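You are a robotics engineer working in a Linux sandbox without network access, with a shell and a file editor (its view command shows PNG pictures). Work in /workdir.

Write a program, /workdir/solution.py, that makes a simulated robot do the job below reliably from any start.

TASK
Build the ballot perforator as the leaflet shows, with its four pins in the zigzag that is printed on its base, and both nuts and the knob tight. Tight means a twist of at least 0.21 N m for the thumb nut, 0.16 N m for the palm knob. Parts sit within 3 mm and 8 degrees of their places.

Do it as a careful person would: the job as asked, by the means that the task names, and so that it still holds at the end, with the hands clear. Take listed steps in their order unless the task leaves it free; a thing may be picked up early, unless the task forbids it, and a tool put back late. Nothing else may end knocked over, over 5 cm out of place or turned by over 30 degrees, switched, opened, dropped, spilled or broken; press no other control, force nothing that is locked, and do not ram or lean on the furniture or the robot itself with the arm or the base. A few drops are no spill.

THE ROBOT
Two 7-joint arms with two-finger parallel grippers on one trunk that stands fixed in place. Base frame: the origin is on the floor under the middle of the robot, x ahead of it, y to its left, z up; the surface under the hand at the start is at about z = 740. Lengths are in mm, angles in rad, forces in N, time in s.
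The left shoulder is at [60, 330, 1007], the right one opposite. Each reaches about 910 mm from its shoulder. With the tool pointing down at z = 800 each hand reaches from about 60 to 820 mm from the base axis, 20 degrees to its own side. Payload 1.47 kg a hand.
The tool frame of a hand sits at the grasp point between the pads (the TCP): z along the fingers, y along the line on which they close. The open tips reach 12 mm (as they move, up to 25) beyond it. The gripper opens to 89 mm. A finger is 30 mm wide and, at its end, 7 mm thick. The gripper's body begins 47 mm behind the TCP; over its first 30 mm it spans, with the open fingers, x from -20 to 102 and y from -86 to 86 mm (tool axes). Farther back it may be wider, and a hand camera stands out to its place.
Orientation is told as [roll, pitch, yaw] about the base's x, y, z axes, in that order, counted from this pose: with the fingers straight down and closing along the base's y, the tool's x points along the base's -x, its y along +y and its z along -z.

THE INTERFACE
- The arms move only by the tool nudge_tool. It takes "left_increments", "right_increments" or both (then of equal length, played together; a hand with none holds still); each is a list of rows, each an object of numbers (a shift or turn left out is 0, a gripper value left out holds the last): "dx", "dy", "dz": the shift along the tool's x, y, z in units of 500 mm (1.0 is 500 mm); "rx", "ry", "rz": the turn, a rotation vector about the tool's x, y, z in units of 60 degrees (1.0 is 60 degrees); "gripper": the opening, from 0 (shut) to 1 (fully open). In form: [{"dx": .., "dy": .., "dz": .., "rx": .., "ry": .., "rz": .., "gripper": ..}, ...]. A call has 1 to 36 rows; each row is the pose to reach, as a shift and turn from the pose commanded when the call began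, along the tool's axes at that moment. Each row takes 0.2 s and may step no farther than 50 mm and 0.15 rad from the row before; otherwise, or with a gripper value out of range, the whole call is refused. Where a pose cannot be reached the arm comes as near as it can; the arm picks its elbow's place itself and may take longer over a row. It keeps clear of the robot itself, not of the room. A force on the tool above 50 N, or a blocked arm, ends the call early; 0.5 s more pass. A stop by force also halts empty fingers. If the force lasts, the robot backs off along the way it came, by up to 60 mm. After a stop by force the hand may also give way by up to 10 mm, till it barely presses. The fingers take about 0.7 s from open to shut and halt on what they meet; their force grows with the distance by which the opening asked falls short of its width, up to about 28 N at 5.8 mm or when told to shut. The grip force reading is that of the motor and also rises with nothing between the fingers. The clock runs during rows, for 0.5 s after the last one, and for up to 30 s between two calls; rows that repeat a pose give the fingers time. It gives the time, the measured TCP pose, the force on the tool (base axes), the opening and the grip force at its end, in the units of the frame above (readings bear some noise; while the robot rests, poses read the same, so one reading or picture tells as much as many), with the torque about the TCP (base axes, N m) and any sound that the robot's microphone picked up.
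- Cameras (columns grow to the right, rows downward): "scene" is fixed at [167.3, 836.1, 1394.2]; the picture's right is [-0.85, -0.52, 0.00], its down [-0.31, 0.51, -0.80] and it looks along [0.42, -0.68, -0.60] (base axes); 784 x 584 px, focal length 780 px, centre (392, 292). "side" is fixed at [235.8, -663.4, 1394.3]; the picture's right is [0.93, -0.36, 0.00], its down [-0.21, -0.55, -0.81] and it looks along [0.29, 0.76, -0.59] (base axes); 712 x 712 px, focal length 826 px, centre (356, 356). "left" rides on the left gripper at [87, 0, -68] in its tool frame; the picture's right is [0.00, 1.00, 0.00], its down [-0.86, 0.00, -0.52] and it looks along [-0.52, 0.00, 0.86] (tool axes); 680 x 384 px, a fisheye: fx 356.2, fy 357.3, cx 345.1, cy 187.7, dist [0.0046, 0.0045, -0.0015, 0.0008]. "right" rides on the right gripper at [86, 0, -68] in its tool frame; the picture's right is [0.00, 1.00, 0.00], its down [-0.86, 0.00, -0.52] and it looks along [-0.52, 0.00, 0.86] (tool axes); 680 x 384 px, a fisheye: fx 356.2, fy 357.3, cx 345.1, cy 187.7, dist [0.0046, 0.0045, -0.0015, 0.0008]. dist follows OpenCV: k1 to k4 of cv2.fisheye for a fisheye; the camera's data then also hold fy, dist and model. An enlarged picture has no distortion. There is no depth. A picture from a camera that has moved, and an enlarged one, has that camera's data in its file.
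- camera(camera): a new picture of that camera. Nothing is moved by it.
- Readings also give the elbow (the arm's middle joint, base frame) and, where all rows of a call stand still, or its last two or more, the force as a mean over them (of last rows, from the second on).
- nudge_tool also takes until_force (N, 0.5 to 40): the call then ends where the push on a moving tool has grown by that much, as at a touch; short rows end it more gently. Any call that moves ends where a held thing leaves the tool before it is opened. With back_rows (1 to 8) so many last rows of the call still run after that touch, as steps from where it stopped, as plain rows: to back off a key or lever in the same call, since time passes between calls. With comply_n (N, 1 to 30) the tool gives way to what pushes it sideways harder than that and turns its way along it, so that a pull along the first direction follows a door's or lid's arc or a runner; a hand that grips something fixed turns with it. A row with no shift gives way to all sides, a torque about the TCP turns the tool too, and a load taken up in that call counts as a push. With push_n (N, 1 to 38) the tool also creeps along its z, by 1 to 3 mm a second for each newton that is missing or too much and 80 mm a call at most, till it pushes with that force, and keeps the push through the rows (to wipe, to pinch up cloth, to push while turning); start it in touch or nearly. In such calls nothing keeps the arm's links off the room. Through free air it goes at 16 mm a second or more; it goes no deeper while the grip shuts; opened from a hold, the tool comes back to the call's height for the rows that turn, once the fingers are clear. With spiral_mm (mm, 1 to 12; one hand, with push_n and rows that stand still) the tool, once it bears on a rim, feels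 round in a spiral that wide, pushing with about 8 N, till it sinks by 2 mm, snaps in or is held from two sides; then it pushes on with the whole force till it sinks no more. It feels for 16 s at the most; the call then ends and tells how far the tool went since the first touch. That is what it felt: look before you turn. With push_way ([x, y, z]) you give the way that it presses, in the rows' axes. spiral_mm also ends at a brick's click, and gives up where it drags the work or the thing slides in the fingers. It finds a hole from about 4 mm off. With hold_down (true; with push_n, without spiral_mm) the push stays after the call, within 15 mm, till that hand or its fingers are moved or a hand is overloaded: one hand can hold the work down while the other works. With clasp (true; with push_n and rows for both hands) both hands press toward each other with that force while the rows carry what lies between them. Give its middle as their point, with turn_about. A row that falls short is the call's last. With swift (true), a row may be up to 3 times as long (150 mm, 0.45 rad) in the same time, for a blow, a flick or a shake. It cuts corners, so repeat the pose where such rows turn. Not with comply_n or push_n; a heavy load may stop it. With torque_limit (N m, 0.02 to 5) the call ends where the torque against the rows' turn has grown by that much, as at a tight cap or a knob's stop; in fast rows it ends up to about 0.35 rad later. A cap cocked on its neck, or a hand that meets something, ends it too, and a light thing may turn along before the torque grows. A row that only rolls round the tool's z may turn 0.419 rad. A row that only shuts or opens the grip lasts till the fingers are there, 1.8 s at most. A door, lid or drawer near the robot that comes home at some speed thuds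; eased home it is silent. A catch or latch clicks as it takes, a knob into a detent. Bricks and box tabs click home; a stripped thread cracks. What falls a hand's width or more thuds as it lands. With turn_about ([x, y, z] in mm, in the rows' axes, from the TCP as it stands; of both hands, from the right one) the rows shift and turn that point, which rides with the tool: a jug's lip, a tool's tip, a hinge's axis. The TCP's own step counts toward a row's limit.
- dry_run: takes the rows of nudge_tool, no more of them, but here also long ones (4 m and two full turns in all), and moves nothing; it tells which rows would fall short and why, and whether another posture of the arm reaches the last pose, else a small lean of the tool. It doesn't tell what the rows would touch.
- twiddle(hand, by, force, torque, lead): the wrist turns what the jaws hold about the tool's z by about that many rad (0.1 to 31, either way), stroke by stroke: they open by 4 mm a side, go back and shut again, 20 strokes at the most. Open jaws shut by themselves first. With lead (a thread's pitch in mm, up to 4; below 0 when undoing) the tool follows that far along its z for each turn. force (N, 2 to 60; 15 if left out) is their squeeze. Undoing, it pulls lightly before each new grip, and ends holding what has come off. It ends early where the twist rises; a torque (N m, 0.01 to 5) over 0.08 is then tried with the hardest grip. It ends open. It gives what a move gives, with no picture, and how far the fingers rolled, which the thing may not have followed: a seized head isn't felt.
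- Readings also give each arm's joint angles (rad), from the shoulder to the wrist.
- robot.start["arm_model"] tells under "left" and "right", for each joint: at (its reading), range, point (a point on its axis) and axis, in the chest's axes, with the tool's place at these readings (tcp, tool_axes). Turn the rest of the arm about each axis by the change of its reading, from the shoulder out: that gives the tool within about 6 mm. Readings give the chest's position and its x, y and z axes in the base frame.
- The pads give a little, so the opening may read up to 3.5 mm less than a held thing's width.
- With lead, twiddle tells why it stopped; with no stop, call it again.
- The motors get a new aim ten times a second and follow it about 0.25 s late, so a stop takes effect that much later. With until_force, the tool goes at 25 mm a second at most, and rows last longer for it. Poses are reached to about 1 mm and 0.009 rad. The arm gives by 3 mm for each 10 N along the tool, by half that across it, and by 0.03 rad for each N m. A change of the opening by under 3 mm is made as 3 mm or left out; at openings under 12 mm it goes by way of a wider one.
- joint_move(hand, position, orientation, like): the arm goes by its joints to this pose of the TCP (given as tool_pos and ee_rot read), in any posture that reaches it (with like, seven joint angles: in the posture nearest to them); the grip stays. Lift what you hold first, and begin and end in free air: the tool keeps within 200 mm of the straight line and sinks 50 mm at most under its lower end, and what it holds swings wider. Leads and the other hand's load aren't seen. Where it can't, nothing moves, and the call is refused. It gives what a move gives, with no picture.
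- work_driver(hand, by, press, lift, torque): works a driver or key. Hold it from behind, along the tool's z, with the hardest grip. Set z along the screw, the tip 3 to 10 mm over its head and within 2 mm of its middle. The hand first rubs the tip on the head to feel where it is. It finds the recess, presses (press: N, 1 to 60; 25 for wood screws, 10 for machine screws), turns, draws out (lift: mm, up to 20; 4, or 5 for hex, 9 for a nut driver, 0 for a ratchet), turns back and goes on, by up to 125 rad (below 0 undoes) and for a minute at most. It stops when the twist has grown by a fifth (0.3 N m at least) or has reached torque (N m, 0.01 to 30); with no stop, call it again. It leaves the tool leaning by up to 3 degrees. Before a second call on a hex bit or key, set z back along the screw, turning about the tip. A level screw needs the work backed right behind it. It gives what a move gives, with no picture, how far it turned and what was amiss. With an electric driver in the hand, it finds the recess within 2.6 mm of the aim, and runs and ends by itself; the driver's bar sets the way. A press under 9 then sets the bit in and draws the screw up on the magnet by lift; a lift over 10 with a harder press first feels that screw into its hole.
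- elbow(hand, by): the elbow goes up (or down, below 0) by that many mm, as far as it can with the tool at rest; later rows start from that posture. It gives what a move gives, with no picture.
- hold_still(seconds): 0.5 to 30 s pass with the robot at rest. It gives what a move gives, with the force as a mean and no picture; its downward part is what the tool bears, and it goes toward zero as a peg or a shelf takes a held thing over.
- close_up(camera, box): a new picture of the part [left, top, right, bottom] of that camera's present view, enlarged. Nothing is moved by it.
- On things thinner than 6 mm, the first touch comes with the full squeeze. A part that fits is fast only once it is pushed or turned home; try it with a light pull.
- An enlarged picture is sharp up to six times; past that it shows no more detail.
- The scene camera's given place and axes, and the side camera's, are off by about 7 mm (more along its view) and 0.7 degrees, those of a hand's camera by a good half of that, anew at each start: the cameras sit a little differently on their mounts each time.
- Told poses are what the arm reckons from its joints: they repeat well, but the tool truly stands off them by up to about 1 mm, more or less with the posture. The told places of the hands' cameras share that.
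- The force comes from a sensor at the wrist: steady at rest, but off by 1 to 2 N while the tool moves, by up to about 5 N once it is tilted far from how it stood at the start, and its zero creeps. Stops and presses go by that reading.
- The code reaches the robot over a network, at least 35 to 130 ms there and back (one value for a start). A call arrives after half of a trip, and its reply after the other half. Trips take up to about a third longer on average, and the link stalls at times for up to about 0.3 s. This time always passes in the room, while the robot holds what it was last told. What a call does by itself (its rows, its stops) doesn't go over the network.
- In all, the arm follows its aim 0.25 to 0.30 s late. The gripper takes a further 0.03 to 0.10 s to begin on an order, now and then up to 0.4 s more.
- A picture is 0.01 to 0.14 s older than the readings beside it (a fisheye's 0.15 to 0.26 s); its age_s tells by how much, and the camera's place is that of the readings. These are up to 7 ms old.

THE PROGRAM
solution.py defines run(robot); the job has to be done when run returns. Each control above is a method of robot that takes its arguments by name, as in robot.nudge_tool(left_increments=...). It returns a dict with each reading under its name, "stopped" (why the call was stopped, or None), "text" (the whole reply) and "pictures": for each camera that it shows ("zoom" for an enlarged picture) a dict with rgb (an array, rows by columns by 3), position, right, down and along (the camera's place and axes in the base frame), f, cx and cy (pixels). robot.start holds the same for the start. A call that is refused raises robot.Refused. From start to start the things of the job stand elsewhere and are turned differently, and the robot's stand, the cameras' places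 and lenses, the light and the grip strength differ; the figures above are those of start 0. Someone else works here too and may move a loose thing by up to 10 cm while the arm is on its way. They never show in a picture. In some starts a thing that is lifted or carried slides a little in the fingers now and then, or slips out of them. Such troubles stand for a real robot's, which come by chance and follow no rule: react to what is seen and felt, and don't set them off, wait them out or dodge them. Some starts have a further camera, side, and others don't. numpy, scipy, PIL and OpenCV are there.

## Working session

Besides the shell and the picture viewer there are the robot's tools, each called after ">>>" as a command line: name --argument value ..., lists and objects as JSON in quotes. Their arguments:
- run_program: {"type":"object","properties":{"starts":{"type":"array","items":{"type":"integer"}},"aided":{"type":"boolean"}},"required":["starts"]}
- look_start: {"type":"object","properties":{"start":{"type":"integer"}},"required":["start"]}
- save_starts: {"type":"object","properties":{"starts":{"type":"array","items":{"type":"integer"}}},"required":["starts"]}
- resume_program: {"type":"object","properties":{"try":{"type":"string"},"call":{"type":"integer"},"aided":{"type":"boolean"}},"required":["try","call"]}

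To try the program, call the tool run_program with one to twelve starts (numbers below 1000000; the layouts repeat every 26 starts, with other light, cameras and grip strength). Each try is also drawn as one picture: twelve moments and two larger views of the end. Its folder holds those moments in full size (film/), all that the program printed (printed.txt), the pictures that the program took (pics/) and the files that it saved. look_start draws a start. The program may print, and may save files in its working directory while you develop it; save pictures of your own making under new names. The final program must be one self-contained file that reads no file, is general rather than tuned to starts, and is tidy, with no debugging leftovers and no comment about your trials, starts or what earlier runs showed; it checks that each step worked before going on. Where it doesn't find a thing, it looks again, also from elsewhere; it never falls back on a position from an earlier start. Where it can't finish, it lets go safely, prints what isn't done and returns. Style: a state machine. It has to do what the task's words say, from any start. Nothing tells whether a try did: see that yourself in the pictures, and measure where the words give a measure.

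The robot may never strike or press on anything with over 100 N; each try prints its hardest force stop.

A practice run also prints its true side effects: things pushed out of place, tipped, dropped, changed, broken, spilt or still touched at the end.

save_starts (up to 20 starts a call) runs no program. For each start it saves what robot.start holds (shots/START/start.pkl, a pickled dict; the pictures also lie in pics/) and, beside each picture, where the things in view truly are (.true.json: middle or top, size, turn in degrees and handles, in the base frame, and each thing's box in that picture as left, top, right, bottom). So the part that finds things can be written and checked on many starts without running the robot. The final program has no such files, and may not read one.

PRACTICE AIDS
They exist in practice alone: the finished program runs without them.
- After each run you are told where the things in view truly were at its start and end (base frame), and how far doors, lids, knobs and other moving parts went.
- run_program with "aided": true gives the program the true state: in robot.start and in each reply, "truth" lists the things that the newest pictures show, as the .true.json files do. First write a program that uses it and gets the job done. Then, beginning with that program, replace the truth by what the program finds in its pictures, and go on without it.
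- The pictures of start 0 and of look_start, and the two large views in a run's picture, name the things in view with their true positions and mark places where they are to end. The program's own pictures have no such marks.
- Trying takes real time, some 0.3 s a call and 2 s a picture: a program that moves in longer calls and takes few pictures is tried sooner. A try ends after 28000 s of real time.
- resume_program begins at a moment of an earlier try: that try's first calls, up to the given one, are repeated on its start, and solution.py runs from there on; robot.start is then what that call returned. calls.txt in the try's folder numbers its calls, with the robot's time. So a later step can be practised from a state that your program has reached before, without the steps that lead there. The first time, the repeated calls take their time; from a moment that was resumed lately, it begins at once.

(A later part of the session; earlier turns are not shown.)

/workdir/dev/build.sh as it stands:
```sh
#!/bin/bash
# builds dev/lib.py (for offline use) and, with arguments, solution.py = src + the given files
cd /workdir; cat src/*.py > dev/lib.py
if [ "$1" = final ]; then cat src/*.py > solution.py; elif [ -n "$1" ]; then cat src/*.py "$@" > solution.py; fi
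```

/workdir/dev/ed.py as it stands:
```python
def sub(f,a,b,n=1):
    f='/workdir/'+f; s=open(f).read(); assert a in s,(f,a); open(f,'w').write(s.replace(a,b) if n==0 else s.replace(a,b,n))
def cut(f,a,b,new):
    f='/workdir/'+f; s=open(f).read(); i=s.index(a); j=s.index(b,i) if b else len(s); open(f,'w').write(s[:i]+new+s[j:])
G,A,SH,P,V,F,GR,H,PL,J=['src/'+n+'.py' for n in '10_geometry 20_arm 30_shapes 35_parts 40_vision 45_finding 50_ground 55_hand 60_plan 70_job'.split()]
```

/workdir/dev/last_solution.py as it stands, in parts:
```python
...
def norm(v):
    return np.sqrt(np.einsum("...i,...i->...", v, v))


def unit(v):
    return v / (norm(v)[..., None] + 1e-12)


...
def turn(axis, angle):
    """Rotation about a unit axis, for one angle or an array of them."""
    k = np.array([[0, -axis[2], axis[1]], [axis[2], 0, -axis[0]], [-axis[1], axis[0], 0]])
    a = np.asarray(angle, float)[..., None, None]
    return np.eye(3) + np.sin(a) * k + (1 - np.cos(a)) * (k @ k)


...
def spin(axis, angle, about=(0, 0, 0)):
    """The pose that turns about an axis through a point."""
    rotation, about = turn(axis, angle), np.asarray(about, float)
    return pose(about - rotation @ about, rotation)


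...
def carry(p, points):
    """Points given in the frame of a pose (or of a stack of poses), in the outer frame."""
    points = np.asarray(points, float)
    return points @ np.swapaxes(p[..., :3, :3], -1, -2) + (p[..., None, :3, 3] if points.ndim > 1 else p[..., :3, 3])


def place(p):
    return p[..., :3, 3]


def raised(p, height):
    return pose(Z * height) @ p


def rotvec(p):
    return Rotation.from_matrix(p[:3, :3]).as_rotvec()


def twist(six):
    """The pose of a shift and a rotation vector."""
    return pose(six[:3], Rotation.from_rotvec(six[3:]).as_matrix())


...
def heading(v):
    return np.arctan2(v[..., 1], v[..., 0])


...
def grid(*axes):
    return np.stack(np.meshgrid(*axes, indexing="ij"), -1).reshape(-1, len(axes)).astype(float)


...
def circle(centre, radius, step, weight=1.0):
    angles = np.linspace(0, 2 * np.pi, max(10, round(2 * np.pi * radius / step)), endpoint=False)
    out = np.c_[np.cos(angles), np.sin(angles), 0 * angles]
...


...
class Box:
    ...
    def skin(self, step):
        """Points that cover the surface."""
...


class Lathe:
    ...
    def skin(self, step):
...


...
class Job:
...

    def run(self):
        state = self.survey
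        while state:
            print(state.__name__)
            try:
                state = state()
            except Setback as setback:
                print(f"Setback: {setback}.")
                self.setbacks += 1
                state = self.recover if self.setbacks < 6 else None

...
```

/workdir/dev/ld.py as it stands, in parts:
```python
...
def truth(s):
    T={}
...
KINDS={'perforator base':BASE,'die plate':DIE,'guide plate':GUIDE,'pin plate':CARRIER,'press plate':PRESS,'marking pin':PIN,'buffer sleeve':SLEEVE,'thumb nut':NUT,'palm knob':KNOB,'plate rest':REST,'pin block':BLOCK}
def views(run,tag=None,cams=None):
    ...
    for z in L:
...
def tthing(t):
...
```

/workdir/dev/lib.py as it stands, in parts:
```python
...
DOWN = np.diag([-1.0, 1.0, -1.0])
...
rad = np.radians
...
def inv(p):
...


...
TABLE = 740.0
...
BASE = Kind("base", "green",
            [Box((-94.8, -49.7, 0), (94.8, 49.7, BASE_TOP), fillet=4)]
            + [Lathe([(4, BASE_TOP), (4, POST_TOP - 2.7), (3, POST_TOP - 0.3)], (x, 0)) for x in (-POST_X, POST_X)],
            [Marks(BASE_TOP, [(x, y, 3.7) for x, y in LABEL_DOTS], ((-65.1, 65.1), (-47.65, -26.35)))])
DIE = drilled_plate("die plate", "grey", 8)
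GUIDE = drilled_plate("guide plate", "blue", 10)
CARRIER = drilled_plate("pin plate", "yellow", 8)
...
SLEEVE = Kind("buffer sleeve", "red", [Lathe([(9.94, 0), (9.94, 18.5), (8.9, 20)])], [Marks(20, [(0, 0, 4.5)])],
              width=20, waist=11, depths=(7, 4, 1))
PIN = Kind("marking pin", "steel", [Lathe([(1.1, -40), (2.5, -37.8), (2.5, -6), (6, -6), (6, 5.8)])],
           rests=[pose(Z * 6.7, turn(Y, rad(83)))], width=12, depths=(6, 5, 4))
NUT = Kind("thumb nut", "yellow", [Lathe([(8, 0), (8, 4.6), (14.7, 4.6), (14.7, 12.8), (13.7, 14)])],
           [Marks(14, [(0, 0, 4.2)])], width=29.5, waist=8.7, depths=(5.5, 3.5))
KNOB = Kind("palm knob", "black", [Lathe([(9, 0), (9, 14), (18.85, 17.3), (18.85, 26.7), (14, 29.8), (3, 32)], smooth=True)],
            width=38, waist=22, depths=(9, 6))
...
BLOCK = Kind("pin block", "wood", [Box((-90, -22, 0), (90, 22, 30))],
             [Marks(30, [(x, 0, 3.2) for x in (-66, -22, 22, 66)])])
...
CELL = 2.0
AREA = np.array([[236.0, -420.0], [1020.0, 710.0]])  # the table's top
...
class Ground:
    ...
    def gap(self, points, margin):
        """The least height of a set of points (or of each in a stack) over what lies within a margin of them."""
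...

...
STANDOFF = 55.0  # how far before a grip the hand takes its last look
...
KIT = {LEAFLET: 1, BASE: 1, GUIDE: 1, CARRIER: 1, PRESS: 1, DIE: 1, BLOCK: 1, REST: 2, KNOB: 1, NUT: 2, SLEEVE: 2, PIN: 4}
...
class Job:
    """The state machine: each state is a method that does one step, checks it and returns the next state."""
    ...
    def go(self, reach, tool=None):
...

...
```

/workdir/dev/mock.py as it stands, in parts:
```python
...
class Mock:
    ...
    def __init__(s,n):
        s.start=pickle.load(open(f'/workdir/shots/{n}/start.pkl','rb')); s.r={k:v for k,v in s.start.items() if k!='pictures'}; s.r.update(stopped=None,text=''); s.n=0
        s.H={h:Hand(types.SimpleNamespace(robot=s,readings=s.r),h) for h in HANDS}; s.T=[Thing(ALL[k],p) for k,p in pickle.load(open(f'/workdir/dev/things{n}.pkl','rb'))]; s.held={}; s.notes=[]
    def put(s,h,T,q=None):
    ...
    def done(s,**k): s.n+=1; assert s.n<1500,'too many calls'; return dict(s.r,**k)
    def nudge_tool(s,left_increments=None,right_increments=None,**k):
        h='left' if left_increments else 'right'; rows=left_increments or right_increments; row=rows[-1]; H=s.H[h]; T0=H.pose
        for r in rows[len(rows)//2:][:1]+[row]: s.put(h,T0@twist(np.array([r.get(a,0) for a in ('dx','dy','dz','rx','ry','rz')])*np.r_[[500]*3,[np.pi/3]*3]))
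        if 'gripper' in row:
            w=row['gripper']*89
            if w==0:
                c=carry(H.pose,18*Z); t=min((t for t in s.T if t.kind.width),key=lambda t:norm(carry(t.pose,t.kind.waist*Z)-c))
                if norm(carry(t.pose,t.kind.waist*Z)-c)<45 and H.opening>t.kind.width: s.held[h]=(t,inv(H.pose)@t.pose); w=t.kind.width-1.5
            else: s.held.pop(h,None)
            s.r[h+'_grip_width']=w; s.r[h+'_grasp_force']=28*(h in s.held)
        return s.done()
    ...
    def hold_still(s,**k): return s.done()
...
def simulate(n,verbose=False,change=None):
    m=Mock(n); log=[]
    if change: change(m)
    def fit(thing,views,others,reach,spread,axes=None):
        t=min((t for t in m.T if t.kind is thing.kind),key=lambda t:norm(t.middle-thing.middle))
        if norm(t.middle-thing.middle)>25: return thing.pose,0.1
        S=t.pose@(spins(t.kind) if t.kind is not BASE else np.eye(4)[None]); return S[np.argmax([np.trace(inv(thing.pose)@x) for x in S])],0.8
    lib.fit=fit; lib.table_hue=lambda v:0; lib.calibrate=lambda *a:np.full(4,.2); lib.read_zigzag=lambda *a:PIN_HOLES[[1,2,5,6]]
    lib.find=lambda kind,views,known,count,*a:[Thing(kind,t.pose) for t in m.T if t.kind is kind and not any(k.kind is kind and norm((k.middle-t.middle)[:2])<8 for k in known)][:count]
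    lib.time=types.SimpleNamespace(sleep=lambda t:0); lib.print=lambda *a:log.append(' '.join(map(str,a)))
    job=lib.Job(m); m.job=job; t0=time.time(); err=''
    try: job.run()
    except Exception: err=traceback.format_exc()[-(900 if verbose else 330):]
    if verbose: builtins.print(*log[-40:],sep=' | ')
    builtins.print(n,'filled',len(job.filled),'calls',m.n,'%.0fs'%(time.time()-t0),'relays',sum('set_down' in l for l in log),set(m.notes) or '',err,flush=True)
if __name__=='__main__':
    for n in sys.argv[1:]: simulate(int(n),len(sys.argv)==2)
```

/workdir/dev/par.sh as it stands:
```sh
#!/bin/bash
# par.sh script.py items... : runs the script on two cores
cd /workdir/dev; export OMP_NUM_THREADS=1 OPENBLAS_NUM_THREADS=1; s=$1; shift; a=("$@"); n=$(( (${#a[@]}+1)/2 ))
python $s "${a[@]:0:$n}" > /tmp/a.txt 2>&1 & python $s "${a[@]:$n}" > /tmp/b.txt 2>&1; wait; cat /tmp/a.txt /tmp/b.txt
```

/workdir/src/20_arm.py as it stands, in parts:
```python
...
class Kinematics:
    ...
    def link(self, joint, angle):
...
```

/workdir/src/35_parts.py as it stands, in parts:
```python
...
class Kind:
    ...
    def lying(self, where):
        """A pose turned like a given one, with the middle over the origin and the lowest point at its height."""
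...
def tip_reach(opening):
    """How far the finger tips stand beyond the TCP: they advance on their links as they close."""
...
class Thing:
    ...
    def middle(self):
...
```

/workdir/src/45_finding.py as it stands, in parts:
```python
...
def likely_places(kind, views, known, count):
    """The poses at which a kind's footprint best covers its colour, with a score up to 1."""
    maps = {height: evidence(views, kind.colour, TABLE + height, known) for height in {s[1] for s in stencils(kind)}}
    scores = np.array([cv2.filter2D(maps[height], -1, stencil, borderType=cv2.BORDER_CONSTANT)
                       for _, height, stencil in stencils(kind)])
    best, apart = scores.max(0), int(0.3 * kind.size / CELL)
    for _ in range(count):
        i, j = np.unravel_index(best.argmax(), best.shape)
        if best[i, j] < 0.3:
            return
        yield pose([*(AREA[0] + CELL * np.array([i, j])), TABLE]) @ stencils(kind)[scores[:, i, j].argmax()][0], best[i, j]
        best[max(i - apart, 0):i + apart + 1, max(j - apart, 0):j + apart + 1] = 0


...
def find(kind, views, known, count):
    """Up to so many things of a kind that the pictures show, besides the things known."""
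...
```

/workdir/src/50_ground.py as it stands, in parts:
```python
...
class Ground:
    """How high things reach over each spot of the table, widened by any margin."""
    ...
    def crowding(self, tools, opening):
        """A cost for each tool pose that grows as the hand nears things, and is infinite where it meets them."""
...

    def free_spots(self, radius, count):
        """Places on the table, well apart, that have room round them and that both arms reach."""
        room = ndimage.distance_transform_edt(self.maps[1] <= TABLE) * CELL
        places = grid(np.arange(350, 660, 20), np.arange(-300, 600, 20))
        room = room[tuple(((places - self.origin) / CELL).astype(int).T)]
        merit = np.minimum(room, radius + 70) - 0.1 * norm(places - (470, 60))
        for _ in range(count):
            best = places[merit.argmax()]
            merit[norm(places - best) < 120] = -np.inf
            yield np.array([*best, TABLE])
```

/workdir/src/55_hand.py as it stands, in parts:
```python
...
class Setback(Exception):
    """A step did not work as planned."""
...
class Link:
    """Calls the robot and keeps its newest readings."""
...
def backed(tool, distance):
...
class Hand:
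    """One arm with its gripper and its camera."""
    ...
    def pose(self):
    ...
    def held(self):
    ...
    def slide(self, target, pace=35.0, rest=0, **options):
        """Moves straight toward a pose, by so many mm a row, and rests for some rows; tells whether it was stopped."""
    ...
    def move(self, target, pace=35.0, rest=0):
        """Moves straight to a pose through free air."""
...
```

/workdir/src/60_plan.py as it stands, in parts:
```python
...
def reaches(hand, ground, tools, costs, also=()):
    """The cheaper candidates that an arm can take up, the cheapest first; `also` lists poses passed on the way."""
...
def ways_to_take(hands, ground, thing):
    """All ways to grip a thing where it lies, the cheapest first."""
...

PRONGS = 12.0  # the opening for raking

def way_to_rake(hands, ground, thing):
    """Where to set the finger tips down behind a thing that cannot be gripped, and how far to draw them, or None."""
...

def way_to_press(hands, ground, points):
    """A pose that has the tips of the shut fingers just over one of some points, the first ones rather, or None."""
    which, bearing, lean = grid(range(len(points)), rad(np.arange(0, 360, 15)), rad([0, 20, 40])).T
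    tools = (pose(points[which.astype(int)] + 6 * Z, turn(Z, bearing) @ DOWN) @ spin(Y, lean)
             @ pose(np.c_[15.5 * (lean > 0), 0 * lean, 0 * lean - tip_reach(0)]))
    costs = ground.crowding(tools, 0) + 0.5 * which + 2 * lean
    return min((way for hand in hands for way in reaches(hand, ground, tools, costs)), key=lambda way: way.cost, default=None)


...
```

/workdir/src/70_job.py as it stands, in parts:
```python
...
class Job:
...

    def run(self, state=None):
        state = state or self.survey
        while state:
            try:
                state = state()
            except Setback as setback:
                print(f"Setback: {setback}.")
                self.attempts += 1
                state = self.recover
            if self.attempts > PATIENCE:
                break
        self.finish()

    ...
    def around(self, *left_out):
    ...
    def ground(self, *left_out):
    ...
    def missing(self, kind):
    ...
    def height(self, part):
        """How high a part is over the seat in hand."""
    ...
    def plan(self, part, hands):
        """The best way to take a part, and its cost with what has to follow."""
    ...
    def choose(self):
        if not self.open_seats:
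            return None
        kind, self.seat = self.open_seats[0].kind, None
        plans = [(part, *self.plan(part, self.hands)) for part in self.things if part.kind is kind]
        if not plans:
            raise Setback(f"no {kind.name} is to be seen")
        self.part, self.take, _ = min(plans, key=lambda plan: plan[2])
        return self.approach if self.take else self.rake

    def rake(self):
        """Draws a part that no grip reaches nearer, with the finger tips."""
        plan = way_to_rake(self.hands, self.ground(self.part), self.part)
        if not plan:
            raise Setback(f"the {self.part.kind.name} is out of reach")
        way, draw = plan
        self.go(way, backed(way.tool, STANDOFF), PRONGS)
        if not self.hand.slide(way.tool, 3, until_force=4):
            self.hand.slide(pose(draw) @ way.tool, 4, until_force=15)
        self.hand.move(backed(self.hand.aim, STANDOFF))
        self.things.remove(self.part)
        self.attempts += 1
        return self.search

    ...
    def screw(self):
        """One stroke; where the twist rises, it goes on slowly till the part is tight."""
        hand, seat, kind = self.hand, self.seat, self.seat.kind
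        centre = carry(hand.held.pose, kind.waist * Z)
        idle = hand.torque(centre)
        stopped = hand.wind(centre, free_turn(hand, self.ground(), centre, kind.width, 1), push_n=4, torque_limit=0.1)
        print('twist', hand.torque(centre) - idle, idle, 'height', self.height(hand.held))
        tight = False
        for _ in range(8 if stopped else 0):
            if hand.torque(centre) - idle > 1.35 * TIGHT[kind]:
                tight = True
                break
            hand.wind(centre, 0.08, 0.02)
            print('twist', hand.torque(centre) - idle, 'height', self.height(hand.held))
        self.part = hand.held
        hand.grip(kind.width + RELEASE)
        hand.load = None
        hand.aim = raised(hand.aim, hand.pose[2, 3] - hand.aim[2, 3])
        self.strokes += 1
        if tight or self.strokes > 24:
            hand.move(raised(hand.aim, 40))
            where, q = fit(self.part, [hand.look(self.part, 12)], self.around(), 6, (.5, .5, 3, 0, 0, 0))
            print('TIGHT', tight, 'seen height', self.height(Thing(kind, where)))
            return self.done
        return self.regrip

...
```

```bash
cd /workdir/dev; python - <<'E'
from ed import *
sub(J,"centre = carry(hand.held.pose, kind.waist * Z)","centre = carry(hand.aim @ hand.load.pose, kind.waist * Z)")
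E
cat > dbg.py <<'E'


# ======================= development wrapper (not part of the final program)
import builtins, pickle, traceback, sys, io, base64, zlib
np.set_printoptions(precision=2, suppress=True, linewidth=200)
_out = open('log.txt', 'w'); _n = [0]; _fits = []; _views = {}; _first = []; _snaps = {}; _truth = []; _ev = []; _SNAP = []
def print(*a):
    builtins.print('#%d' % _n[0], *a, file=_out, flush=True)
    if str(a[0]).startswith(('Setback', 'Not done')): _ev.append('%d %s' % (_n[0], a[0].replace('Setback: ', '').replace('the ', '')[:34]))
_call = Link.call
def _logged(self, name, **k):
    h = k.get('hand') or k.get('camera') or ('left' if 'left_increments' in k else 'right')
    rows = k.get(h + '_increments'); o = {a: b for a, b in k.items() if a not in ('hand', 'camera', 'position', 'orientation', 'like', 'box', 'turn_about') and 'incr' not in a}
    assert _n[0] < 2600, 'too many calls'
    try: r = _call(self, name, **k)
    except Setback as e: print('   REFUSED', name, e, np.array(k.get('like', [])), 'from', self.readings.get(h + '_joint angles')); raise
    _n[0] += 1
    if name != 'close_up':
        extra = [l for l in r['text'].split('\n') if l and not l.startswith(('left', 'right', 'chest', 'time', 'hardest', 'stops so', 'truth'))]
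        print('   ', h[0], name[:5], len(rows) if rows else '', o or '', 'p', *r[h + '_tool_pos'], 'F', *r[h + '_wrist_force'], *(['T', *r[h + '_torque'], 'j7', r[h + '_joint angles'][6]] if 'turn_about' in k else []), 'w', r[h + '_grip_width'], r[h + '_grasp_force'], *[l.replace('the force on the tool changed by as much as was asked; the commanded pose now lies on the row\'s line, as far along as the tool got', 'FORCE')[:250] for l in extra])
        if any('leant' in l or 'blocked' in l for l in extra): print('TOUCH joints', r[h + '_joint angles']); _ev.append('%d TOUCH' % _n[0])
    else:
        T = r.get('truth') or []
        for t in (T.get('things', []) if isinstance(T, dict) else T):
            if isinstance(t, dict) and 'centre' in t:
                if t['centre'][2] < 770 + 30 * ('base' in t['name']) and not any(u['name'] == t['name'] and norm(np.subtract(u['centre'], t['centre'])) < 4 for _, u in _truth) and _first: print('MOVED', t['name'], t['centre'], t.get('yaw'))
                _truth.append((_n[0], {a: t.get(a) for a in ('name', 'centre', 'yaw')}))
    return r
Link.call = _logged
_look = Hand.look
def _look2(self, *a, **k):
    v = _look(self, *a, **k); v.n = _n[0]; v.close = bool(a)
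    cv2.imwrite('my%04d.jpg' % v.n, v.rgb[:, :, ::-1], [cv2.IMWRITE_JPEG_QUALITY, 97, cv2.IMWRITE_JPEG_SAMPLING_FACTOR, cv2.IMWRITE_JPEG_SAMPLING_FACTOR_444])
    _views[v.n] = dict(f=v.f, cx=v.centre[0] + .5, cy=v.centre[1] + .5, tool=v.tool, hand=self.side, w=self.load.kind.width if self.load else self.opening, close=v.close, by=sys._getframe(1).f_code.co_name)
    return v
Hand.look = _look2
_fit = fit; _best = {}
def fit(thing, views, others, reach, spread, axes=np.eye(3)):
    where, q = _fit(thing, views, others, reach, spread, axes); n = views[-1].n
    if views[0].close and sys._getframe(1).f_code.co_name not in ('calibrate', 'refit'):
        F = pose(thing.middle, axes); D = inv(F) @ where @ inv(thing.pose) @ F
        if q > _best.get(n, -1) + 0.03 and _views[n]['by'] != 'walk_round': print('  fit', thing.kind.name, 'q %.2f' % q, place(D), np.degrees(rotvec(D))); _best[n] = q
        _fits.append(dict(n=n, kind=thing.kind.name, start=thing.pose, pose=where, q=q, others=[(o.kind.name, o.pose) for o in others if o is not thing], args=(reach, spread, axes)))
    return where, q
class _P(pickle.Pickler):
    def persistent_id(self, o): return o.name if isinstance(o, Kind) else 'link' if isinstance(o, Link) else 'none' if isinstance(o, View) or (isinstance(o, np.ndarray) and o.size > 50000) else 'cls' + o.__name__ if isinstance(o, type) and o in (Hand, Kinematics, Camera, Thing, Seat, Reach) else None
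class _U(pickle.Unpickler):
    def persistent_load(self, p): return self.link if p == 'link' else None if p == 'none' else globals()[p[3:]] if p.startswith('cls') else next(k for k in KIT if k.name == p)
def _wrap(name):
    f = getattr(Job, name)
    def g(self):
        print(name)
        try: b = io.BytesIO(); _P(b).dump(self.__dict__); _snaps.setdefault(_n[0], (name, self.link.readings['time'], zlib.compress(b.getvalue())))
        except Exception as e: print('SNAP', e)
        if name == 'choose':
            if not _first: _first.extend((t.kind.name, t.pose) for t in self.things)
            if len(self.around()) != 18: print('MISSING', [k.name for k in KIT if self.missing(k)])
        r = f(self)
        if name == 'choose' and self.take and self.open_seats: print('PART', self.part.kind.name, self.part.middle.round(), self.take.hand.side, 'cost %.1f' % self.take.cost, 'pitch/roll', np.degrees(np.arcsin(self.take.tool[2, :2])).round())
        return r
    setattr(Job, name, g)
_names = [n for n in Job.__dict__ if callable(getattr(Job, n))]
for _name in _names[_names.index('survey'):]:
    if getattr(Job, _name).__code__.co_argcount == 1: _wrap(_name)
def run(robot):
    t0 = time.time(); state = None
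    if _SNAP:
        r = robot.start if 'left_tool_pos' in robot.start else robot.hold_still(seconds=0.5)
        _n[0], (name, _, blob) = min((pickle.loads(base64.b64decode(s)) for s in _SNAP), key=lambda s: abs(s[1][1] - r['time'])); _n[0] += r is not robot.start
        u = _U(io.BytesIO(zlib.decompress(blob))); u.link = Link(robot); u.link.readings = r
        job = Job.__new__(Job); job.__dict__.update(u.load()); state = getattr(job, name)
    else: job = Job(robot)
    try:
        if state: job.survey = state
        job.run()
    except Exception: print(traceback.format_exc()); builtins.print(traceback.format_exc()[-200:])
    pickle.dump(dict(views=_views, fits=_fits, cams={h.side: (h.camera.told, h.camera.mount, h.camera.table_hue) for h in job.hands}, first=_first, snaps=_snaps, truth=_truth,
                     things=[(t.kind.name, t.pose) for t in job.around()]), open('dbg.pkl', 'wb'))
    builtins.print('filled', len(job.filled), 'real %.0f cpu %.0f' % (time.time() - t0, time.process_time()), 'events', len(_ev))
E
cat > resume.py <<'E'
"""resume.py RUN:CALL ... -> solution.py that goes on from the last snapshot at or before CALL"""
import sys,pickle,base64,os
os.system('/workdir/dev/build.sh dev/dbg.py')
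for a in sys.argv[1:]:
    r,c=a.split(':'); S=pickle.load(open(f'/workdir/runs/{r}/dbg.pkl','rb'))['snaps']; n=max(k for k in S if k<=int(c)); print(r,'call',n,S[n][:2])
    open('/workdir/solution.py','a').write('_SNAP.append(%r)\n'%base64.b64encode(pickle.dumps((n,S[n]))))
E
python - <<'E'
from ed import *
sub(J,'''    def run(self, state=None):
        state = state or self.survey''','''    def run(self):
        state = self.survey''')
m='dev/mock.py'
sub(m,'''        for r in rows[len(rows)//2:][:1]+[row]: s.put(h,T0@twist(np.array([r.get(a,0) for a in ('dx','dy','dz','rx','ry','rz')])*np.r_[[500]*3,[np.pi/3]*3]))
''','''        C=pose(k.get('turn_about',(0,0,0))); s.r[h+'_torque']=[0,0,0]
        for r in rows[::max(1,len(rows)//(9 if 'turn_about' in k else 2))][1:]+[row]: s.put(h,T0@C@twist(np.array([r.get(a,0) for a in ('dx','dy','dz','rx','ry','rz')])*np.r_[[500]*3,[np.pi/3]*3])@inv(C))
        if 'turn_about' in k and h in s.held:
            if 'push_n' in k: s.strokes.append(round(abs(row['rz'])*60))
            s.put(h,raised(H.pose,-min(4,s.held[h][0].pose[2,3]-826)))
            if s.held[h][0].pose[2,3]<826.1: s.r[h+'_torque']=[0,0,.4]; return s.done(stopped='torque')
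''')
sub(m,"s.notes=[]","s.notes=[]; s.strokes=[]")
sub(m,"else: s.held.pop(h,None)","""elif h in s.held:
                t=s.held.pop(h)[0]; B=[b for b in s.T if b.kind is BASE][0]
                if norm((t.middle-B.middle)[:2])<70 and t.kind in (PIN,SLEEVE): t.pose=raised(t.pose,B.pose[2,3]+{PIN:72,SLEEVE:38}[t.kind]-t.pose[2,3])""")
sub(m,"    lib.time=","""    lib.presence=lambda t,*a:fit(t,0,0,0,0)[1]; lib.likely_places=lambda kind,v,known,count:[(t.pose,1) for t in lib.find(kind,v,known,count)]; lib.orient=lambda t,*a:fit(t,0,0,0,0)
    rake=lib.way_to_rake
    def rake2(hands,g,th):
        p=rake(hands,g,th); m.notes.append('rake %s %s'%(th.kind.name,'%.1f'%p[0].cost if p else th.middle))
        if p: t=min(m.T,key=lambda t:norm(t.middle-th.middle)); t.pose=pose(60*unit(p[1]))@t.pose
        return p
    lib.way_to_rake=rake2
    lib.time=""")
sub(m,"    if verbose:","    lib.way_to_rake=rake\n    if verbose:")
sub(m,"'relays',sum('set_down' in l for l in log),set(m.notes) or ''","'relays',m.relays,'strokes',min(m.strokes,default=0),m.notes[:5] or '',set(l for l in log if 'Setback' in l) or ''")
sub(m,"job=lib.Job(m);","job=lib.Job(m); m.relays=[]; sd=job.set_down; job.set_down=lambda:(m.relays.append(job.hand.load.kind.name[-4:]),sd())[1];")
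E
./build.sh; python - <<'E'
from ld import *
rng=np.random.default_rng(0)
for s in range(12,26):
    T=[('leaflet',pose((815.7,174,740),turn(Z,rad(-90)))),('pin block',pose((730,140,740),turn(Z,rad(90))))]
    for t in truth(s):
        if t['name'] in KINDS:
            th=tthing(t)
            if th.kind is PIN: th.pose=pose((*t['centre'][:2],740))@PIN.lying(spin(Z,rng.uniform(0,6.3))@spin(Y,PIN.tilt))
            if th.kind is BLOCK: T.pop(1)
            T.append((th.kind.name,th.pose))
    print(len(T),end=' '); pickle.dump(T,open(f'things{s}.pkl','wb'))
E
timeout 500 ./par.sh mock.py 0 3 6 10
```

```text
18 18 18 18 18 18 18 18 18 18 18 18 18 18 0 filled 13 calls 466 64s relays [' nut', ' nut', 'knob'] strokes 240   
3 filled 8 calls 915 84s relays [' pin'] strokes 0 ['rake marking pin 2.1', 'unreachable row', 'rake marking pin 6.4', 'rake marking pin 6.4', 'rake marking pin 6.4']  
6 filled 8 calls 734 59s relays [] strokes 0 ['rake marking pin [789.46  35.25 744.74]', 'rake marking pin [789.46  35.25 744.74]', 'rake marking pin [789.46  35.25 744.74]', 'rake marking pin [789.46  35.25 744.74]', 'rake marking pin [789.46  35.25 744.74]'] {'Setback: the marking pin is out of reach.'} 
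10 filled 6 calls 862 69s relays [' pin', ' pin', ' pin'] strokes 0 ['rake guide plate 7.6', 'rake marking pin 6.3', 'rake marking pin 6.5', 'rake marking pin 6.7', 'rake marking pin 6.4']  
```

```bash
cd /workdir/dev; cat > t_pins.py <<'E'
"""which parts have no grip, and what raking does"""
from ld import *; import mock,time
def plot(T,marks,s):
    g=Ground(T); h=g.maps[1]; im=cv2.applyColorMap(np.clip((h-740)*5,0,255).astype(np.uint8),cv2.COLORMAP_VIRIDIS); im=cv2.resize(im,None,fx=2,fy=2,interpolation=0)
    px=lambda p:tuple(np.rint((p[:2]-g.origin)[::-1]).astype(int).tolist())
    for a,b in marks: cv2.arrowedLine(im,px(a),px(b),(0,0,255),1); cv2.circle(im,px(a),4,(255,255,255))
    im=im[::-1,::-1][230:700,330:930]; cv2.imwrite(f'/tmp/m{s}.png',im)
if __name__=='__main__':
  for s in map(int,sys.argv[1:]):
    m=mock.Mock(s); hands=list(m.H.values()); T=[t for t in m.T if t.kind not in (DIE,GUIDE,CARRIER,SLEEVE)]; B=[t for t in T if t.kind is BASE][0]; T.append(Thing(CARRIER,raised(B.pose,58))); marks=[]; T0=[Thing(t.kind,t.pose) for t in T]
    pins=[t for t in T if t.kind is PIN]; cost={}
    for t in pins: w=ways_to_take(hands,Ground([o for o in T if o is not t]),t); cost[t]=w[0].cost if w else 99
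    for t in sorted(pins,key=cost.get):
        T.remove(t); g=Ground(T)
        for k in range(4):
            w=ways_to_take(hands,g,t) if cost[t]>4 else 1
            if w:
                if cost[t]>4: print(s,'take',t.middle,'%.1f'%w[0].cost)
                break
            p=way_to_rake(hands,g,t); print(s,'rake',t.middle,np.degrees(heading(t.pose[:3,2])).round(),p and ('%.1f'%p[0].cost,p[0].hand.side,p[1]))
            if not p: marks.append((t.middle,t.middle)); break
            marks.append((t.middle,t.middle+60*unit(p[1]))); t.pose=pose(60*unit(p[1]))@t.pose
    if marks: plot(T0,marks,s)
E
rm -f /tmp/m*.png; timeout 550 ./par.sh t_pins.py $(seq 0 25); python - <<'E'
from ld import *
F=sorted(glob.glob('/tmp/m*.png')); I=[cv2.putText(cv2.imread(f),f[6:-4],(5,20),0,.7,(255,255,255)) for f in F]; I+=[I[0]*0]*(-len(I)%4)
cv2.imwrite('../v/a.png',cv2.resize(np.vstack([np.hstack(I[i:i+4]) for i in range(0,len(I),4)]),None,fx=.66,fy=.66,interpolation=cv2.INTER_AREA))
E
```

```text
3 rake [831.44 -67.27 744.11] -37.0 ('2.0', 'right', array([-62.35, -36.  ,  -0.  ]))
3 take [779.48 -97.27 744.11] 2.2
5 take [799.01  39.76 745.14] 4.5
6 rake [789.46  35.25 744.74] -91.0 None
9 take [722.92   2.84 744.84] 7.6
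12 rake [707.   199.   744.83] 97.0 None
13 rake [781.    82.   744.83] -141.0 None
17 take [672.    60.   744.83] 6.9
23 rake [598.    59.   744.83] -39.0 None
24 rake [747.   129.   744.83] -59.0 None
```

View /workdir/v/a.png

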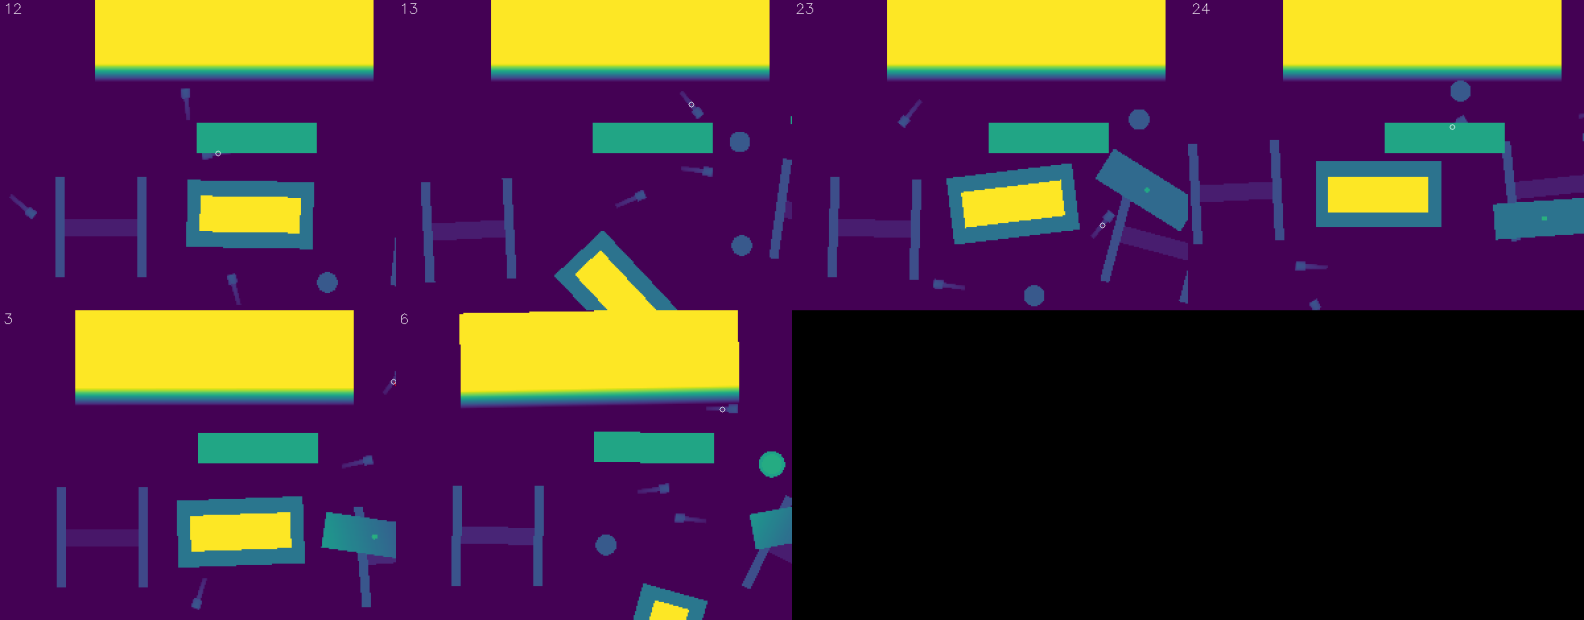

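```bash
cd /workdir/dev; python - <<'E'
from ed import *
cut(PL,'PRONGS =','def way_to_press','''def touching(points, rotations):
    """Tool poses that have the tips of the shut fingers over points, with their lowest edge at that height."""
    low = np.abs(rotations[:, 2, :2]) @ (15.5, 6.5)
    return backed(pose(points + low[:, None] * Z, rotations), tip_reach(0))


def ways_to_shove(hand, ground, thing):
    """Where to set the shut fingers down beside a thing, and the stroke that brings it nearer or into the open."""
    kind, outward = thing.kind, unit((thing.middle - hand.arm.shoulder) * (1, 1, 0))
    spots = carry(thing.pose, [kind.waist * Z, kind.middle] if kind.round else [0 * X, 45 * X, -45 * X])
    lean, roll, bearing, spot, behind = grid(rad([0, 15, 28, 40]), rad(np.arange(0, 360, 45)), rad(np.arange(0, 360, 30)),
                                             range(len(spots)), kind.width / 2 + np.array([10, 15, 21, 29, 40])).T
    ways = turn(Z, bearing) @ outward
    starts = (spots[spot.astype(int)] - behind[:, None] * ways) * (1, 1, 0) + (TABLE + 2) * Z
    tools = touching(starts, turn(np.cross(outward, Z), lean) @ turn(Z, heading(outward) + roll) @ DOWN)
    costs = Ground([*ground.things, thing]).crowding(tools, 0) + lean + 0.04 * behind + 0.2 * spot
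    costs += np.abs(np.sum(tools[:, :3, 0] * ways, 1))
    for length in (20, 40, 60):
        strokes = (behind - kind.width / 2 - 6 + length)[:, None] * ways
        ends, lands = pose(strokes) @ tools, thing.middle + length * ways
        costs[costs < np.inf] += ground.crowding(ends[costs < np.inf], 0) / 3
        costs += 3 * (ground.gap(carry(thing.pose, kind.skin[::3]) + length * ways[:, None] + 2 * Z, 3) < 0)
        remote = np.maximum(norm((lands - hand.arm.shoulder)[:, :2]) - 680, 0) / 15 + np.maximum(40 - ground.room(lands), 0) / 6
        for way in reaches(hand, ground, tools, costs + remote, [backed(tools, STANDOFF), ends])[:1]:
            yield way, strokes[way.index]


''')
cut(PL,'    tools = (pose(points[which','    costs = ground.crowding(tools, 0) + 0.5','''    tools = touching(points[which.astype(int)] + 6 * Z, turn(Z, bearing) @ DOWN @ turn(X, lean))
''')
cut(GR,'    def free_spots','        for _ in range(count)','''    def room(self, places):
        """How far places on the table are from the nearest thing."""
        distances = ndimage.distance_transform_edt(self.maps[1] <= TABLE) * CELL
        return distances[tuple(((places[:, :2] - self.origin) / CELL).astype(int).T)]

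    def free_spots(self, radius, count):
        """Places on the table, well apart, that have room round them and that both arms reach."""
        places = grid(np.arange(350, 660, 20), np.arange(-300, 600, 20))
        merit = np.minimum(self.room(places), radius + 70) - 0.1 * norm(places - (470, 60))
''')
cut(J,'    def rake','        self.hand.move(backed(self.hand.aim','''    def shove(self):
        """Pushes a part that no grip reaches to a better place."""
        plans = [plan for hand in self.hands for plan in ways_to_shove(hand, self.ground(self.part), self.part)]
        if not plans:
            raise Setback(f"the {self.part.kind.name} is out of reach")
        way, stroke = min(plans, key=lambda plan: plan[0].cost)
        print('SHOVE', self.part.kind.name, self.part.middle, way.cost, stroke)
        self.go(way, backed(way.tool, STANDOFF), 0)
        if not self.hand.slide(way.tool, 3, until_force=4):
            self.hand.slide(pose(stroke) @ way.tool, 4, until_force=15)
''')
sub(J,"else self.rake","else self.shove")
cut('dev/mock.py','    rake=lib.way_to_rake','    lib.time=','')
sub('dev/mock.py','    lib.way_to_rake=rake\n','')
sub('dev/mock.py',"lib.print=lambda *a:log.append(' '.join(map(str,a)))","""lib.print=lambda *a:pr(*a)
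    def pr(*a):
        log.append(' '.join(map(str,a)))
        if a[0]=='SHOVE':
            m.notes.append('%s %s %.1f'%(a[1][-4:],a[2][:2].round(),a[3])); t=min(m.T,key=lambda t:norm(t.middle-a[2])); t.pose=pose(a[4]-8*unit(a[4]))@t.pose""")
cut('dev/t_pins.py',"            p=way_to_rake","; print(s,'rake'","            p=min([p for h in hands for p in ways_to_shove(h,g,t)],key=lambda p:p[0].cost,default=None)")
sub('dev/t_pins.py',"60*unit(p[1])","p[1]-8*unit(p[1])",0)
E
./build.sh; time ./par.sh t_pins.py 3 6 12 13 23 24;  ./par.sh mock.py 3 10
```

```text
3 rake [831.44 -67.27 744.11] -37.0 ('8.0', 'right', array([-42.14, -48.17,   0.  ]))
3 take [ 794.57 -109.42  744.11] 2.4
6 rake [789.46  35.25 744.74] -91.0 ('12.6', 'left', array([-33.24,  42.55,   0.  ]))
6 rake [761.14  71.5  744.74] -91.0 None
12 rake [707.   199.   744.83] 97.0 None
13 rake [781.    82.   744.83] -141.0 ('10.2', 'left', array([  4.59, -23.56,   0.  ]))
13 take [784.06  66.29 744.83] 7.5
23 rake [598.    59.   744.83] -39.0 ('5.1', 'left', array([28.95,  1.65,  0.  ]))
23 take [618.97  60.19 744.83] 6.4
24 rake [747.   129.   744.83] -59.0 None
[0.2 0.2 0.2 0.2]
3 filled 0 calls 45 2s relays [] strokes 0   Traceback (most recent call last):
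  File "/workdir/dev/mock.py", line 58, in simulate
    try: job.run()
         ~~~~~~~^^
  File "/workdir/dev/lib.py", line 1361, in run
    state = state()
  File "/workdir/dev/lib.py", line 1500, in study_base
    print(misses)
    ~~~~~^^^^^^^^
  File "/workdir/dev/mock.py", line 52, in <lambda>
    lib.time=types.SimpleNamespace(sleep=lambda t:0); lib.print=lambda *a:pr(*a)
                                                                          ~~^^^^
  File "/workdir/dev/mock.py", line 55, in pr
    if a[0]=='SHOVE':
       ^^^^^^^^^^^^^
ValueError: The truth value of an array with more than one element is ambiguous. Use a.any() or a.all()

[0.2 0.2 0.2 0.2]
10 filled 0 calls 45 2s relays [] strokes 0   Traceback (most recent call last):
  File "/workdir/dev/mock.py", line 58, in simulate
    try: job.run()
         ~~~~~~~^^
  File "/workdir/dev/lib.py", line 1361, in run
    state = state()
  File "/workdir/dev/lib.py", line 1500, in study_base
    print(misses)
    ~~~~~^^^^^^^^
  File "/workdir/dev/mock.py", line 52, in <lambda>
    lib.time=types.SimpleNamespace(sleep=lambda t:0); lib.print=lambda *a:pr(*a)
                                                                          ~~^^^^
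  File "/workdir/dev/mock.py", line 55, in pr
    if a[0]=='SHOVE':
       ^^^^^^^^^^^^^
ValueError: The truth value of an array with more than one element is ambiguous. Use a.any() or a.all()

real	0m7.201s
user	0m12.053s
sys	0m0.528s
```

```bash
cd /workdir/dev; python - <<'E'
from ed import *
sub('dev/mock.py',"if a[0]=='SHOVE'","if str(a[0])=='SHOVE'")
cut(PL,'    lean, roll, bearing, spot','    tools = touching(starts','''    lean, roll, bearing, spot, behind, aside = grid(
        rad([0, 14, 23, 32, 42]), rad(np.arange(0, 360, 45)), rad(np.arange(0, 360, 30)), range(len(spots)),
        kind.width / 2 + np.array([10, 15, 21, 29, 40]), (0, -10, 10)).T
    ways = turn(Z, bearing) @ outward
    starts = spots[spot.astype(int)] - behind[:, None] * ways + aside[:, None] * np.cross(Z, ways)
    starts[:, 2] = TABLE + 1.5
''')
sub(PL,'''    costs += np.abs(np.sum(tools[:, :3, 0] * ways, 1))
''','''    costs += np.abs(np.sum(tools[:, :3, 0] * ways, 1)) * (1 + np.abs(aside)) + 0.1 * np.abs(aside)
''')
sub(PL,"costs += 3 * (ground.gap(","costs += 10 * (ground.gap(")
E
./build.sh; time ./par.sh t_pins.py 3 6 13 23;  ./par.sh mock.py 3 10; python - <<'E'
from ld import *
for k,p in pickle.load(open('things6.pkl','rb')):
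    if k=='leaflet': print(carry(p,[(-210,0,0),(210,0,0)]))
for s in (3,10): print([place(p).round() for k,p in pickle.load(open(f'things{s}.pkl','rb')) if k=='marking pin'],[t['centre'] for t in truth(s) if t['name']=='marking pin'])
E
```

```text
3 rake [831.44 -67.27 744.11] -37.0 ('7.7', 'right', array([-42.14, -48.17,   0.  ]))
3 take [ 794.57 -109.42  744.11] 2.4
6 rake [789.46  35.25 744.74] -91.0 ('10.8', 'left', array([-23.98, -59.34,   0.  ]))
6 take [768.48 -16.67 744.74] 2.8
13 rake [781.    82.   744.83] -141.0 ('10.2', 'left', array([  4.59, -23.56,   0.  ]))
13 take [784.06  66.29 744.83] 7.5
23 rake [598.    59.   744.83] -39.0 ('5.1', 'left', array([28.95,  1.65,  0.  ]))
23 take [618.97  60.19 744.83] 6.4
probed buffer sleeve 66.0 [0. 0.] [0. 0. 0.] | probed buffer sleeve 48.0 [0. 0.] [0. 0. 0.] | VERIFY buffer sleeve 0.80 [-0.  0.  0.] | Fitted: buffer sleeve. | probed pin plate 46.0 [0. 0.] [0. 0. 0.] | probed pin plate 28.0 [0. 0.] [0. 0. 0.] | VERIFY pin plate 0.80 [ 0. -0. -0.] | Fitted: pin plate. | probed marking pin 32.5 [0. 0.] [0. 0. 0.] | VERIFY marking pin 0.80 [-0. -0.  0.] | Fitted: marking pin. | probed marking pin 32.5 [0. 0.] [0. 0. 0.] | VERIFY marking pin 0.80 [-0. -0.  0.] | Fitted: marking pin. | probed marking pin 32.5 [0. 0.] [0. 0. 0.] | VERIFY marking pin 0.80 [-0. -0.  0.] | Fitted: marking pin. | SHOVE marking pin [831.44 -67.27 744.11] 7.687536320637742 [-42.14 -48.17   0.  ] | HUNT marking pin 1.00 0.80 [ 794.57 -109.42  744.11] tilt 83.00000079887782 | SHOVE marking pin [450.    80.   741.83] 11.10804666477329 [-25.37  24.12   0.  ] | HUNT marking pin 1.00 0.80 [430.43  98.6  741.83] tilt 83.49999999999997 | SHOVE marking pin [430.43  98.6  741.83] 11.16027536419149 [-29.69  18.54   0.  ] | HUNT marking pin 1.00 0.80 [407.53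 112.91 741.83] tilt 83.49999999999997 | SHOVE marking pin [407.53 112.91 741.83] 11.090991763401487 [-27.54  21.6    0.  ] | HUNT marking pin 1.00 0.80 [386.29 129.57 741.83] tilt 83.49999999999997 | SHOVE marking pin [386.29 129.57 741.83] 11.090477165256575 [-28.54  20.26   0.  ] | HUNT marking pin 1.00 0.80 [364.27 145.19 741.83] tilt 83.49999999999997 | SHOVE marking pin [364.27 145.19 741.83] 11.090035270411983 [-29.48  18.87   0.  ] | HUNT marking pin 1.00 0.80 [341.53 159.75 741.83] tilt 83.49999999999997 | SHOVE marking pin [341.53 159.75 741.83] 11.090014165358836 [-30.35  17.44   0.  ] | HUNT marking pin 1.00 0.80 [318.12 173.2  741.83] tilt 83.49999999999997 | SHOVE marking pin [318.12 173.2  741.83] 11.089584932484778 [-31.14  15.97   0.  ] | HUNT marking pin 1.00 0.80 [294.09 185.52 741.83] tilt 83.49999999999997 | SHOVE marking pin [294.09 185.52 741.83] 11.089230393975313 [-31.87  14.47   0.  ] | HUNT marking pin 1.00 0.80 [269.51 196.68 741.83] tilt 83.49999999999997 | SHOVE marking pin [269.51 196.68 741.83] 11.047909046285314 [ 26.95 -10.72   0.  ] | HUNT marking pin 1.00 0.80 [289.02 188.92 741.83] tilt 83.49999999999997 | SHOVE marking pin [289.02 188.92 741.83] 11.089008529316695 [-32.02  14.13   0.  ] | HUNT marking pin 1.00 0.80 [264.32 199.82 741.83] tilt 83.49999999999997 | SHOVE marking pin [264.32 199.82 741.83] 11.04790716397547 [ 27.06 -10.43   0.  ]
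3 filled 8 calls 906 207s relays [' pin'] strokes 0 [' pin [831. -67.] 7.7', ' pin [450.  80.] 11.1', ' pin [430.  99.] 11.2', ' pin [408. 113.] 11.1', ' pin [386. 130.] 11.1']  
SHOVE guide plate [795.11 470.1  741.24] 15.942110304960789 [-42.24  -8.05   0.  ] | HUNT guide plate 1.00 0.80 [760.73 463.55 741.24] tilt 1.8492819577556074 | probed guide plate 76.0 [0. 0.] [0. 0. 0.] | probed guide plate 58.0 [0. 0.] [0. 0. 0.] | VERIFY guide plate 0.80 [-0.  0. -0.] | Fitted: guide plate. | probed buffer sleeve 66.0 [0. 0.] [0. 0. 0.] | probed buffer sleeve 48.0 [0. 0.] [0. 0. 0.] | VERIFY buffer sleeve 0.80 [-0.  0.  0.] | Fitted: buffer sleeve. | probed buffer sleeve 66.0 [0. 0.] [0. 0. 0.] | probed buffer sleeve 48.0 [0. 0.] [0. 0. 0.] | VERIFY buffer sleeve 0.80 [-0.  0. -0.] | Fitted: buffer sleeve. | probed pin plate 46.0 [0. 0.] [0. 0. 0.] | probed pin plate 28.0 [0. 0.] [0. 0. 0.] | VERIFY pin plate 0.80 [ 0. -0. -0.] | Fitted: pin plate. | probed marking pin 32.5 [0. 0.] [0. 0. 0.] | VERIFY marking pin 0.80 [-0. -0.  0.] | Fitted: marking pin. | SHOVE marking pin [450.    20.   741.83] 11.10071211482969 [-21.78 -27.4    0.  ] | HUNT marking pin 1.00 0.80 [433.2   -1.14 741.83] tilt 83.50000000000004 | SHOVE marking pin [350.    60.   741.83] 11.097226632373903 [-28.07  20.9    0.  ] | HUNT marking pin 1.00 0.80 [328.34  76.12 741.83] tilt 83.50000000000001 | SHOVE marking pin [350.   -40.   741.83] 11.185722119506996 [ 24.73 -24.77   0.  ] | HUNT marking pin 1.00 0.80 [369.08 -59.11 741.83] tilt 83.50000000000003 | SHOVE marking pin [433.2   -1.14 741.83] 11.142264952343977 [-23.23 -26.18   0.  ] | HUNT marking pin 1.00 0.80 [415.28 -21.33 741.83] tilt 83.50000000000004 | SHOVE marking pin [328.34  76.12 741.83] 11.097727204066251 [-29.19  19.31   0.  ] | HUNT marking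 pin 1.00 0.80 [305.83  91.02 741.83] tilt 83.50000000000001 | SHOVE marking pin [369.08 -59.11 741.83] 11.464262334636137 [ 21.77 -27.41   0.  ] | HUNT marking pin 1.00 0.80 [385.87 -80.25 741.83] tilt 83.50000000000003 | SHOVE marking pin [415.28 -21.33 741.83] 11.300423125575861 [ 24.89 -24.61   0.  ] | HUNT marking pin 1.00 0.80 [434.48 -40.32 741.83] tilt 83.50000000000004 | SHOVE marking pin [305.83  91.02 741.83] 11.106457683187159 [-17.67 -30.21   0.  ] | HUNT marking pin 1.00 0.80 [292.2   67.72 741.83] tilt 83.50000000000001 | SHOVE marking pin [385.87 -80.25 741.83] 11.160236035363043 [ 21.77 -27.41   0.  ] | HUNT marking pin 1.00 0.80 [ 402.67 -101.39  741.83] tilt 83.50000000000003 | SHOVE marking pin [434.48 -40.32 741.83] 11.145471621139084 [ 21.4 -27.7   0. ]
10 filled 6 calls 906 208s relays [' pin', ' pin', ' pin'] strokes 0 ['late [829. 477.] 18.6', 'late [795. 470.] 15.9', ' pin [450.  20.] 11.1', ' pin [350.  60.] 11.1', ' pin [350. -40.] 11.2']  
[[789.96 429.03 740.06]
 [798.46   9.11 740.06]]
[array([446.,  78., 745.]), array([845., -78., 746.]), array([711., -29., 747.]), array([494., 231., 747.])] [[705.0, -12.0, 745.0], [429.0, 75.0, 745.0], [510.0, 226.0, 745.0], [830.0, -66.0, 745.0]]
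[array([717., 128., 747.]), array([662.,  43., 747.]), array([818., 340., 746.]), array([711., 280., 747.])] [[803.0, 332.0, 745.0], [726.0, 274.0, 745.0], [675.0, 53.0, 745.0], [725.0, 114.0, 745.0]]
real	0m13.529s
user	0m20.151s
sys	0m1.662s
```

```bash
cd /workdir/dev; python - <<'E'
from ed import *
sub('dev/mock.py',"len(sys.argv)==2)","'V' in os.environ)")
sub('dev/mock.py',"if b.kind is BASE][0]\n","if b.kind is BASE][0]; t.pose=raised(t.pose,max(0,740-carry(t.pose,t.kind.hull)[:,2].min()))\n")
sub(GR,'''from the nearest thing."""''','''from the nearest thing, or from the strip along its edge."""''')
sub(GR,'''        return distances[tuple(((places[:, :2] - self.origin) / CELL).astype(int).T)]''','''        edge = np.minimum(places[:, :2] - AREA[0], AREA[1] - places[:, :2]).min(1) - 60
        return np.minimum(distances[tuple(((places[:, :2] - self.origin) / CELL).astype(int).T)], edge)''')
open('t_flip.py','w').write('''from ld import *; import mock
for a in sys.argv[1:]:
    s=int(a); rng=np.random.default_rng(s)
    def change(m):
        for t in m.T:
            if t.kind in (NUT,KNOB,SLEEVE):
                tilt=rng.choice({NUT:[180,180,90],KNOB:[60.3,90,180],SLEEVE:[90]}[t.kind]); m.notes.append(int(tilt))
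                t.pose=pose((*t.middle[:2],740))@t.kind.lying(spin(Z,rng.uniform(0,6.3))@spin(Y,rad(tilt)))
    mock.simulate(s,'V' in os.environ,change)
''')
E
./build.sh; timeout 250 ./par.sh mock.py 3 10; timeout 320 ./par.sh t_flip.py 0 2
```

```text
3 filled 8 calls 693 169s relays [' pin', ' pin', ' pin', ' pin', ' pin', ' pin'] strokes 0 [' pin [831. -67.] 7.7', ' pin [450.  80.] 11.1', ' pin [450.  80.] 11.1', ' pin [450.  80.] 11.1', ' pin [450.  80.] 11.1']  
10 filled 13 calls 820 152s relays [' pin', ' pin', ' pin', ' nut', ' nut', 'knob'] strokes 240 ['late [829. 477.] 18.6', 'late [795. 470.] 15.9', ' pin [450.  20.] 11.1', ' pin [390. -80.] 11.1', ' pin [390. 240.] 11.2']  
/workdir/dev/lib.py:912: UserWarning: Gimbal lock detected. Setting third angle to zero since it is not possible to uniquely determine all angles.
  reply = getattr(self.robot, name)(**arguments)
0 filled 10 calls 718 187s relays [' nut', ' nut', ' nut', ' nut', ' nut', ' nut', ' nut'] strokes 0 [180, 180, 180, 90, 90]  
2 filled 8 calls 708 174s relays [' pin', ' pin', ' pin', ' pin', ' pin', ' pin', ' pin'] strokes 0 [180, 180, 180, 90, 90]  
```

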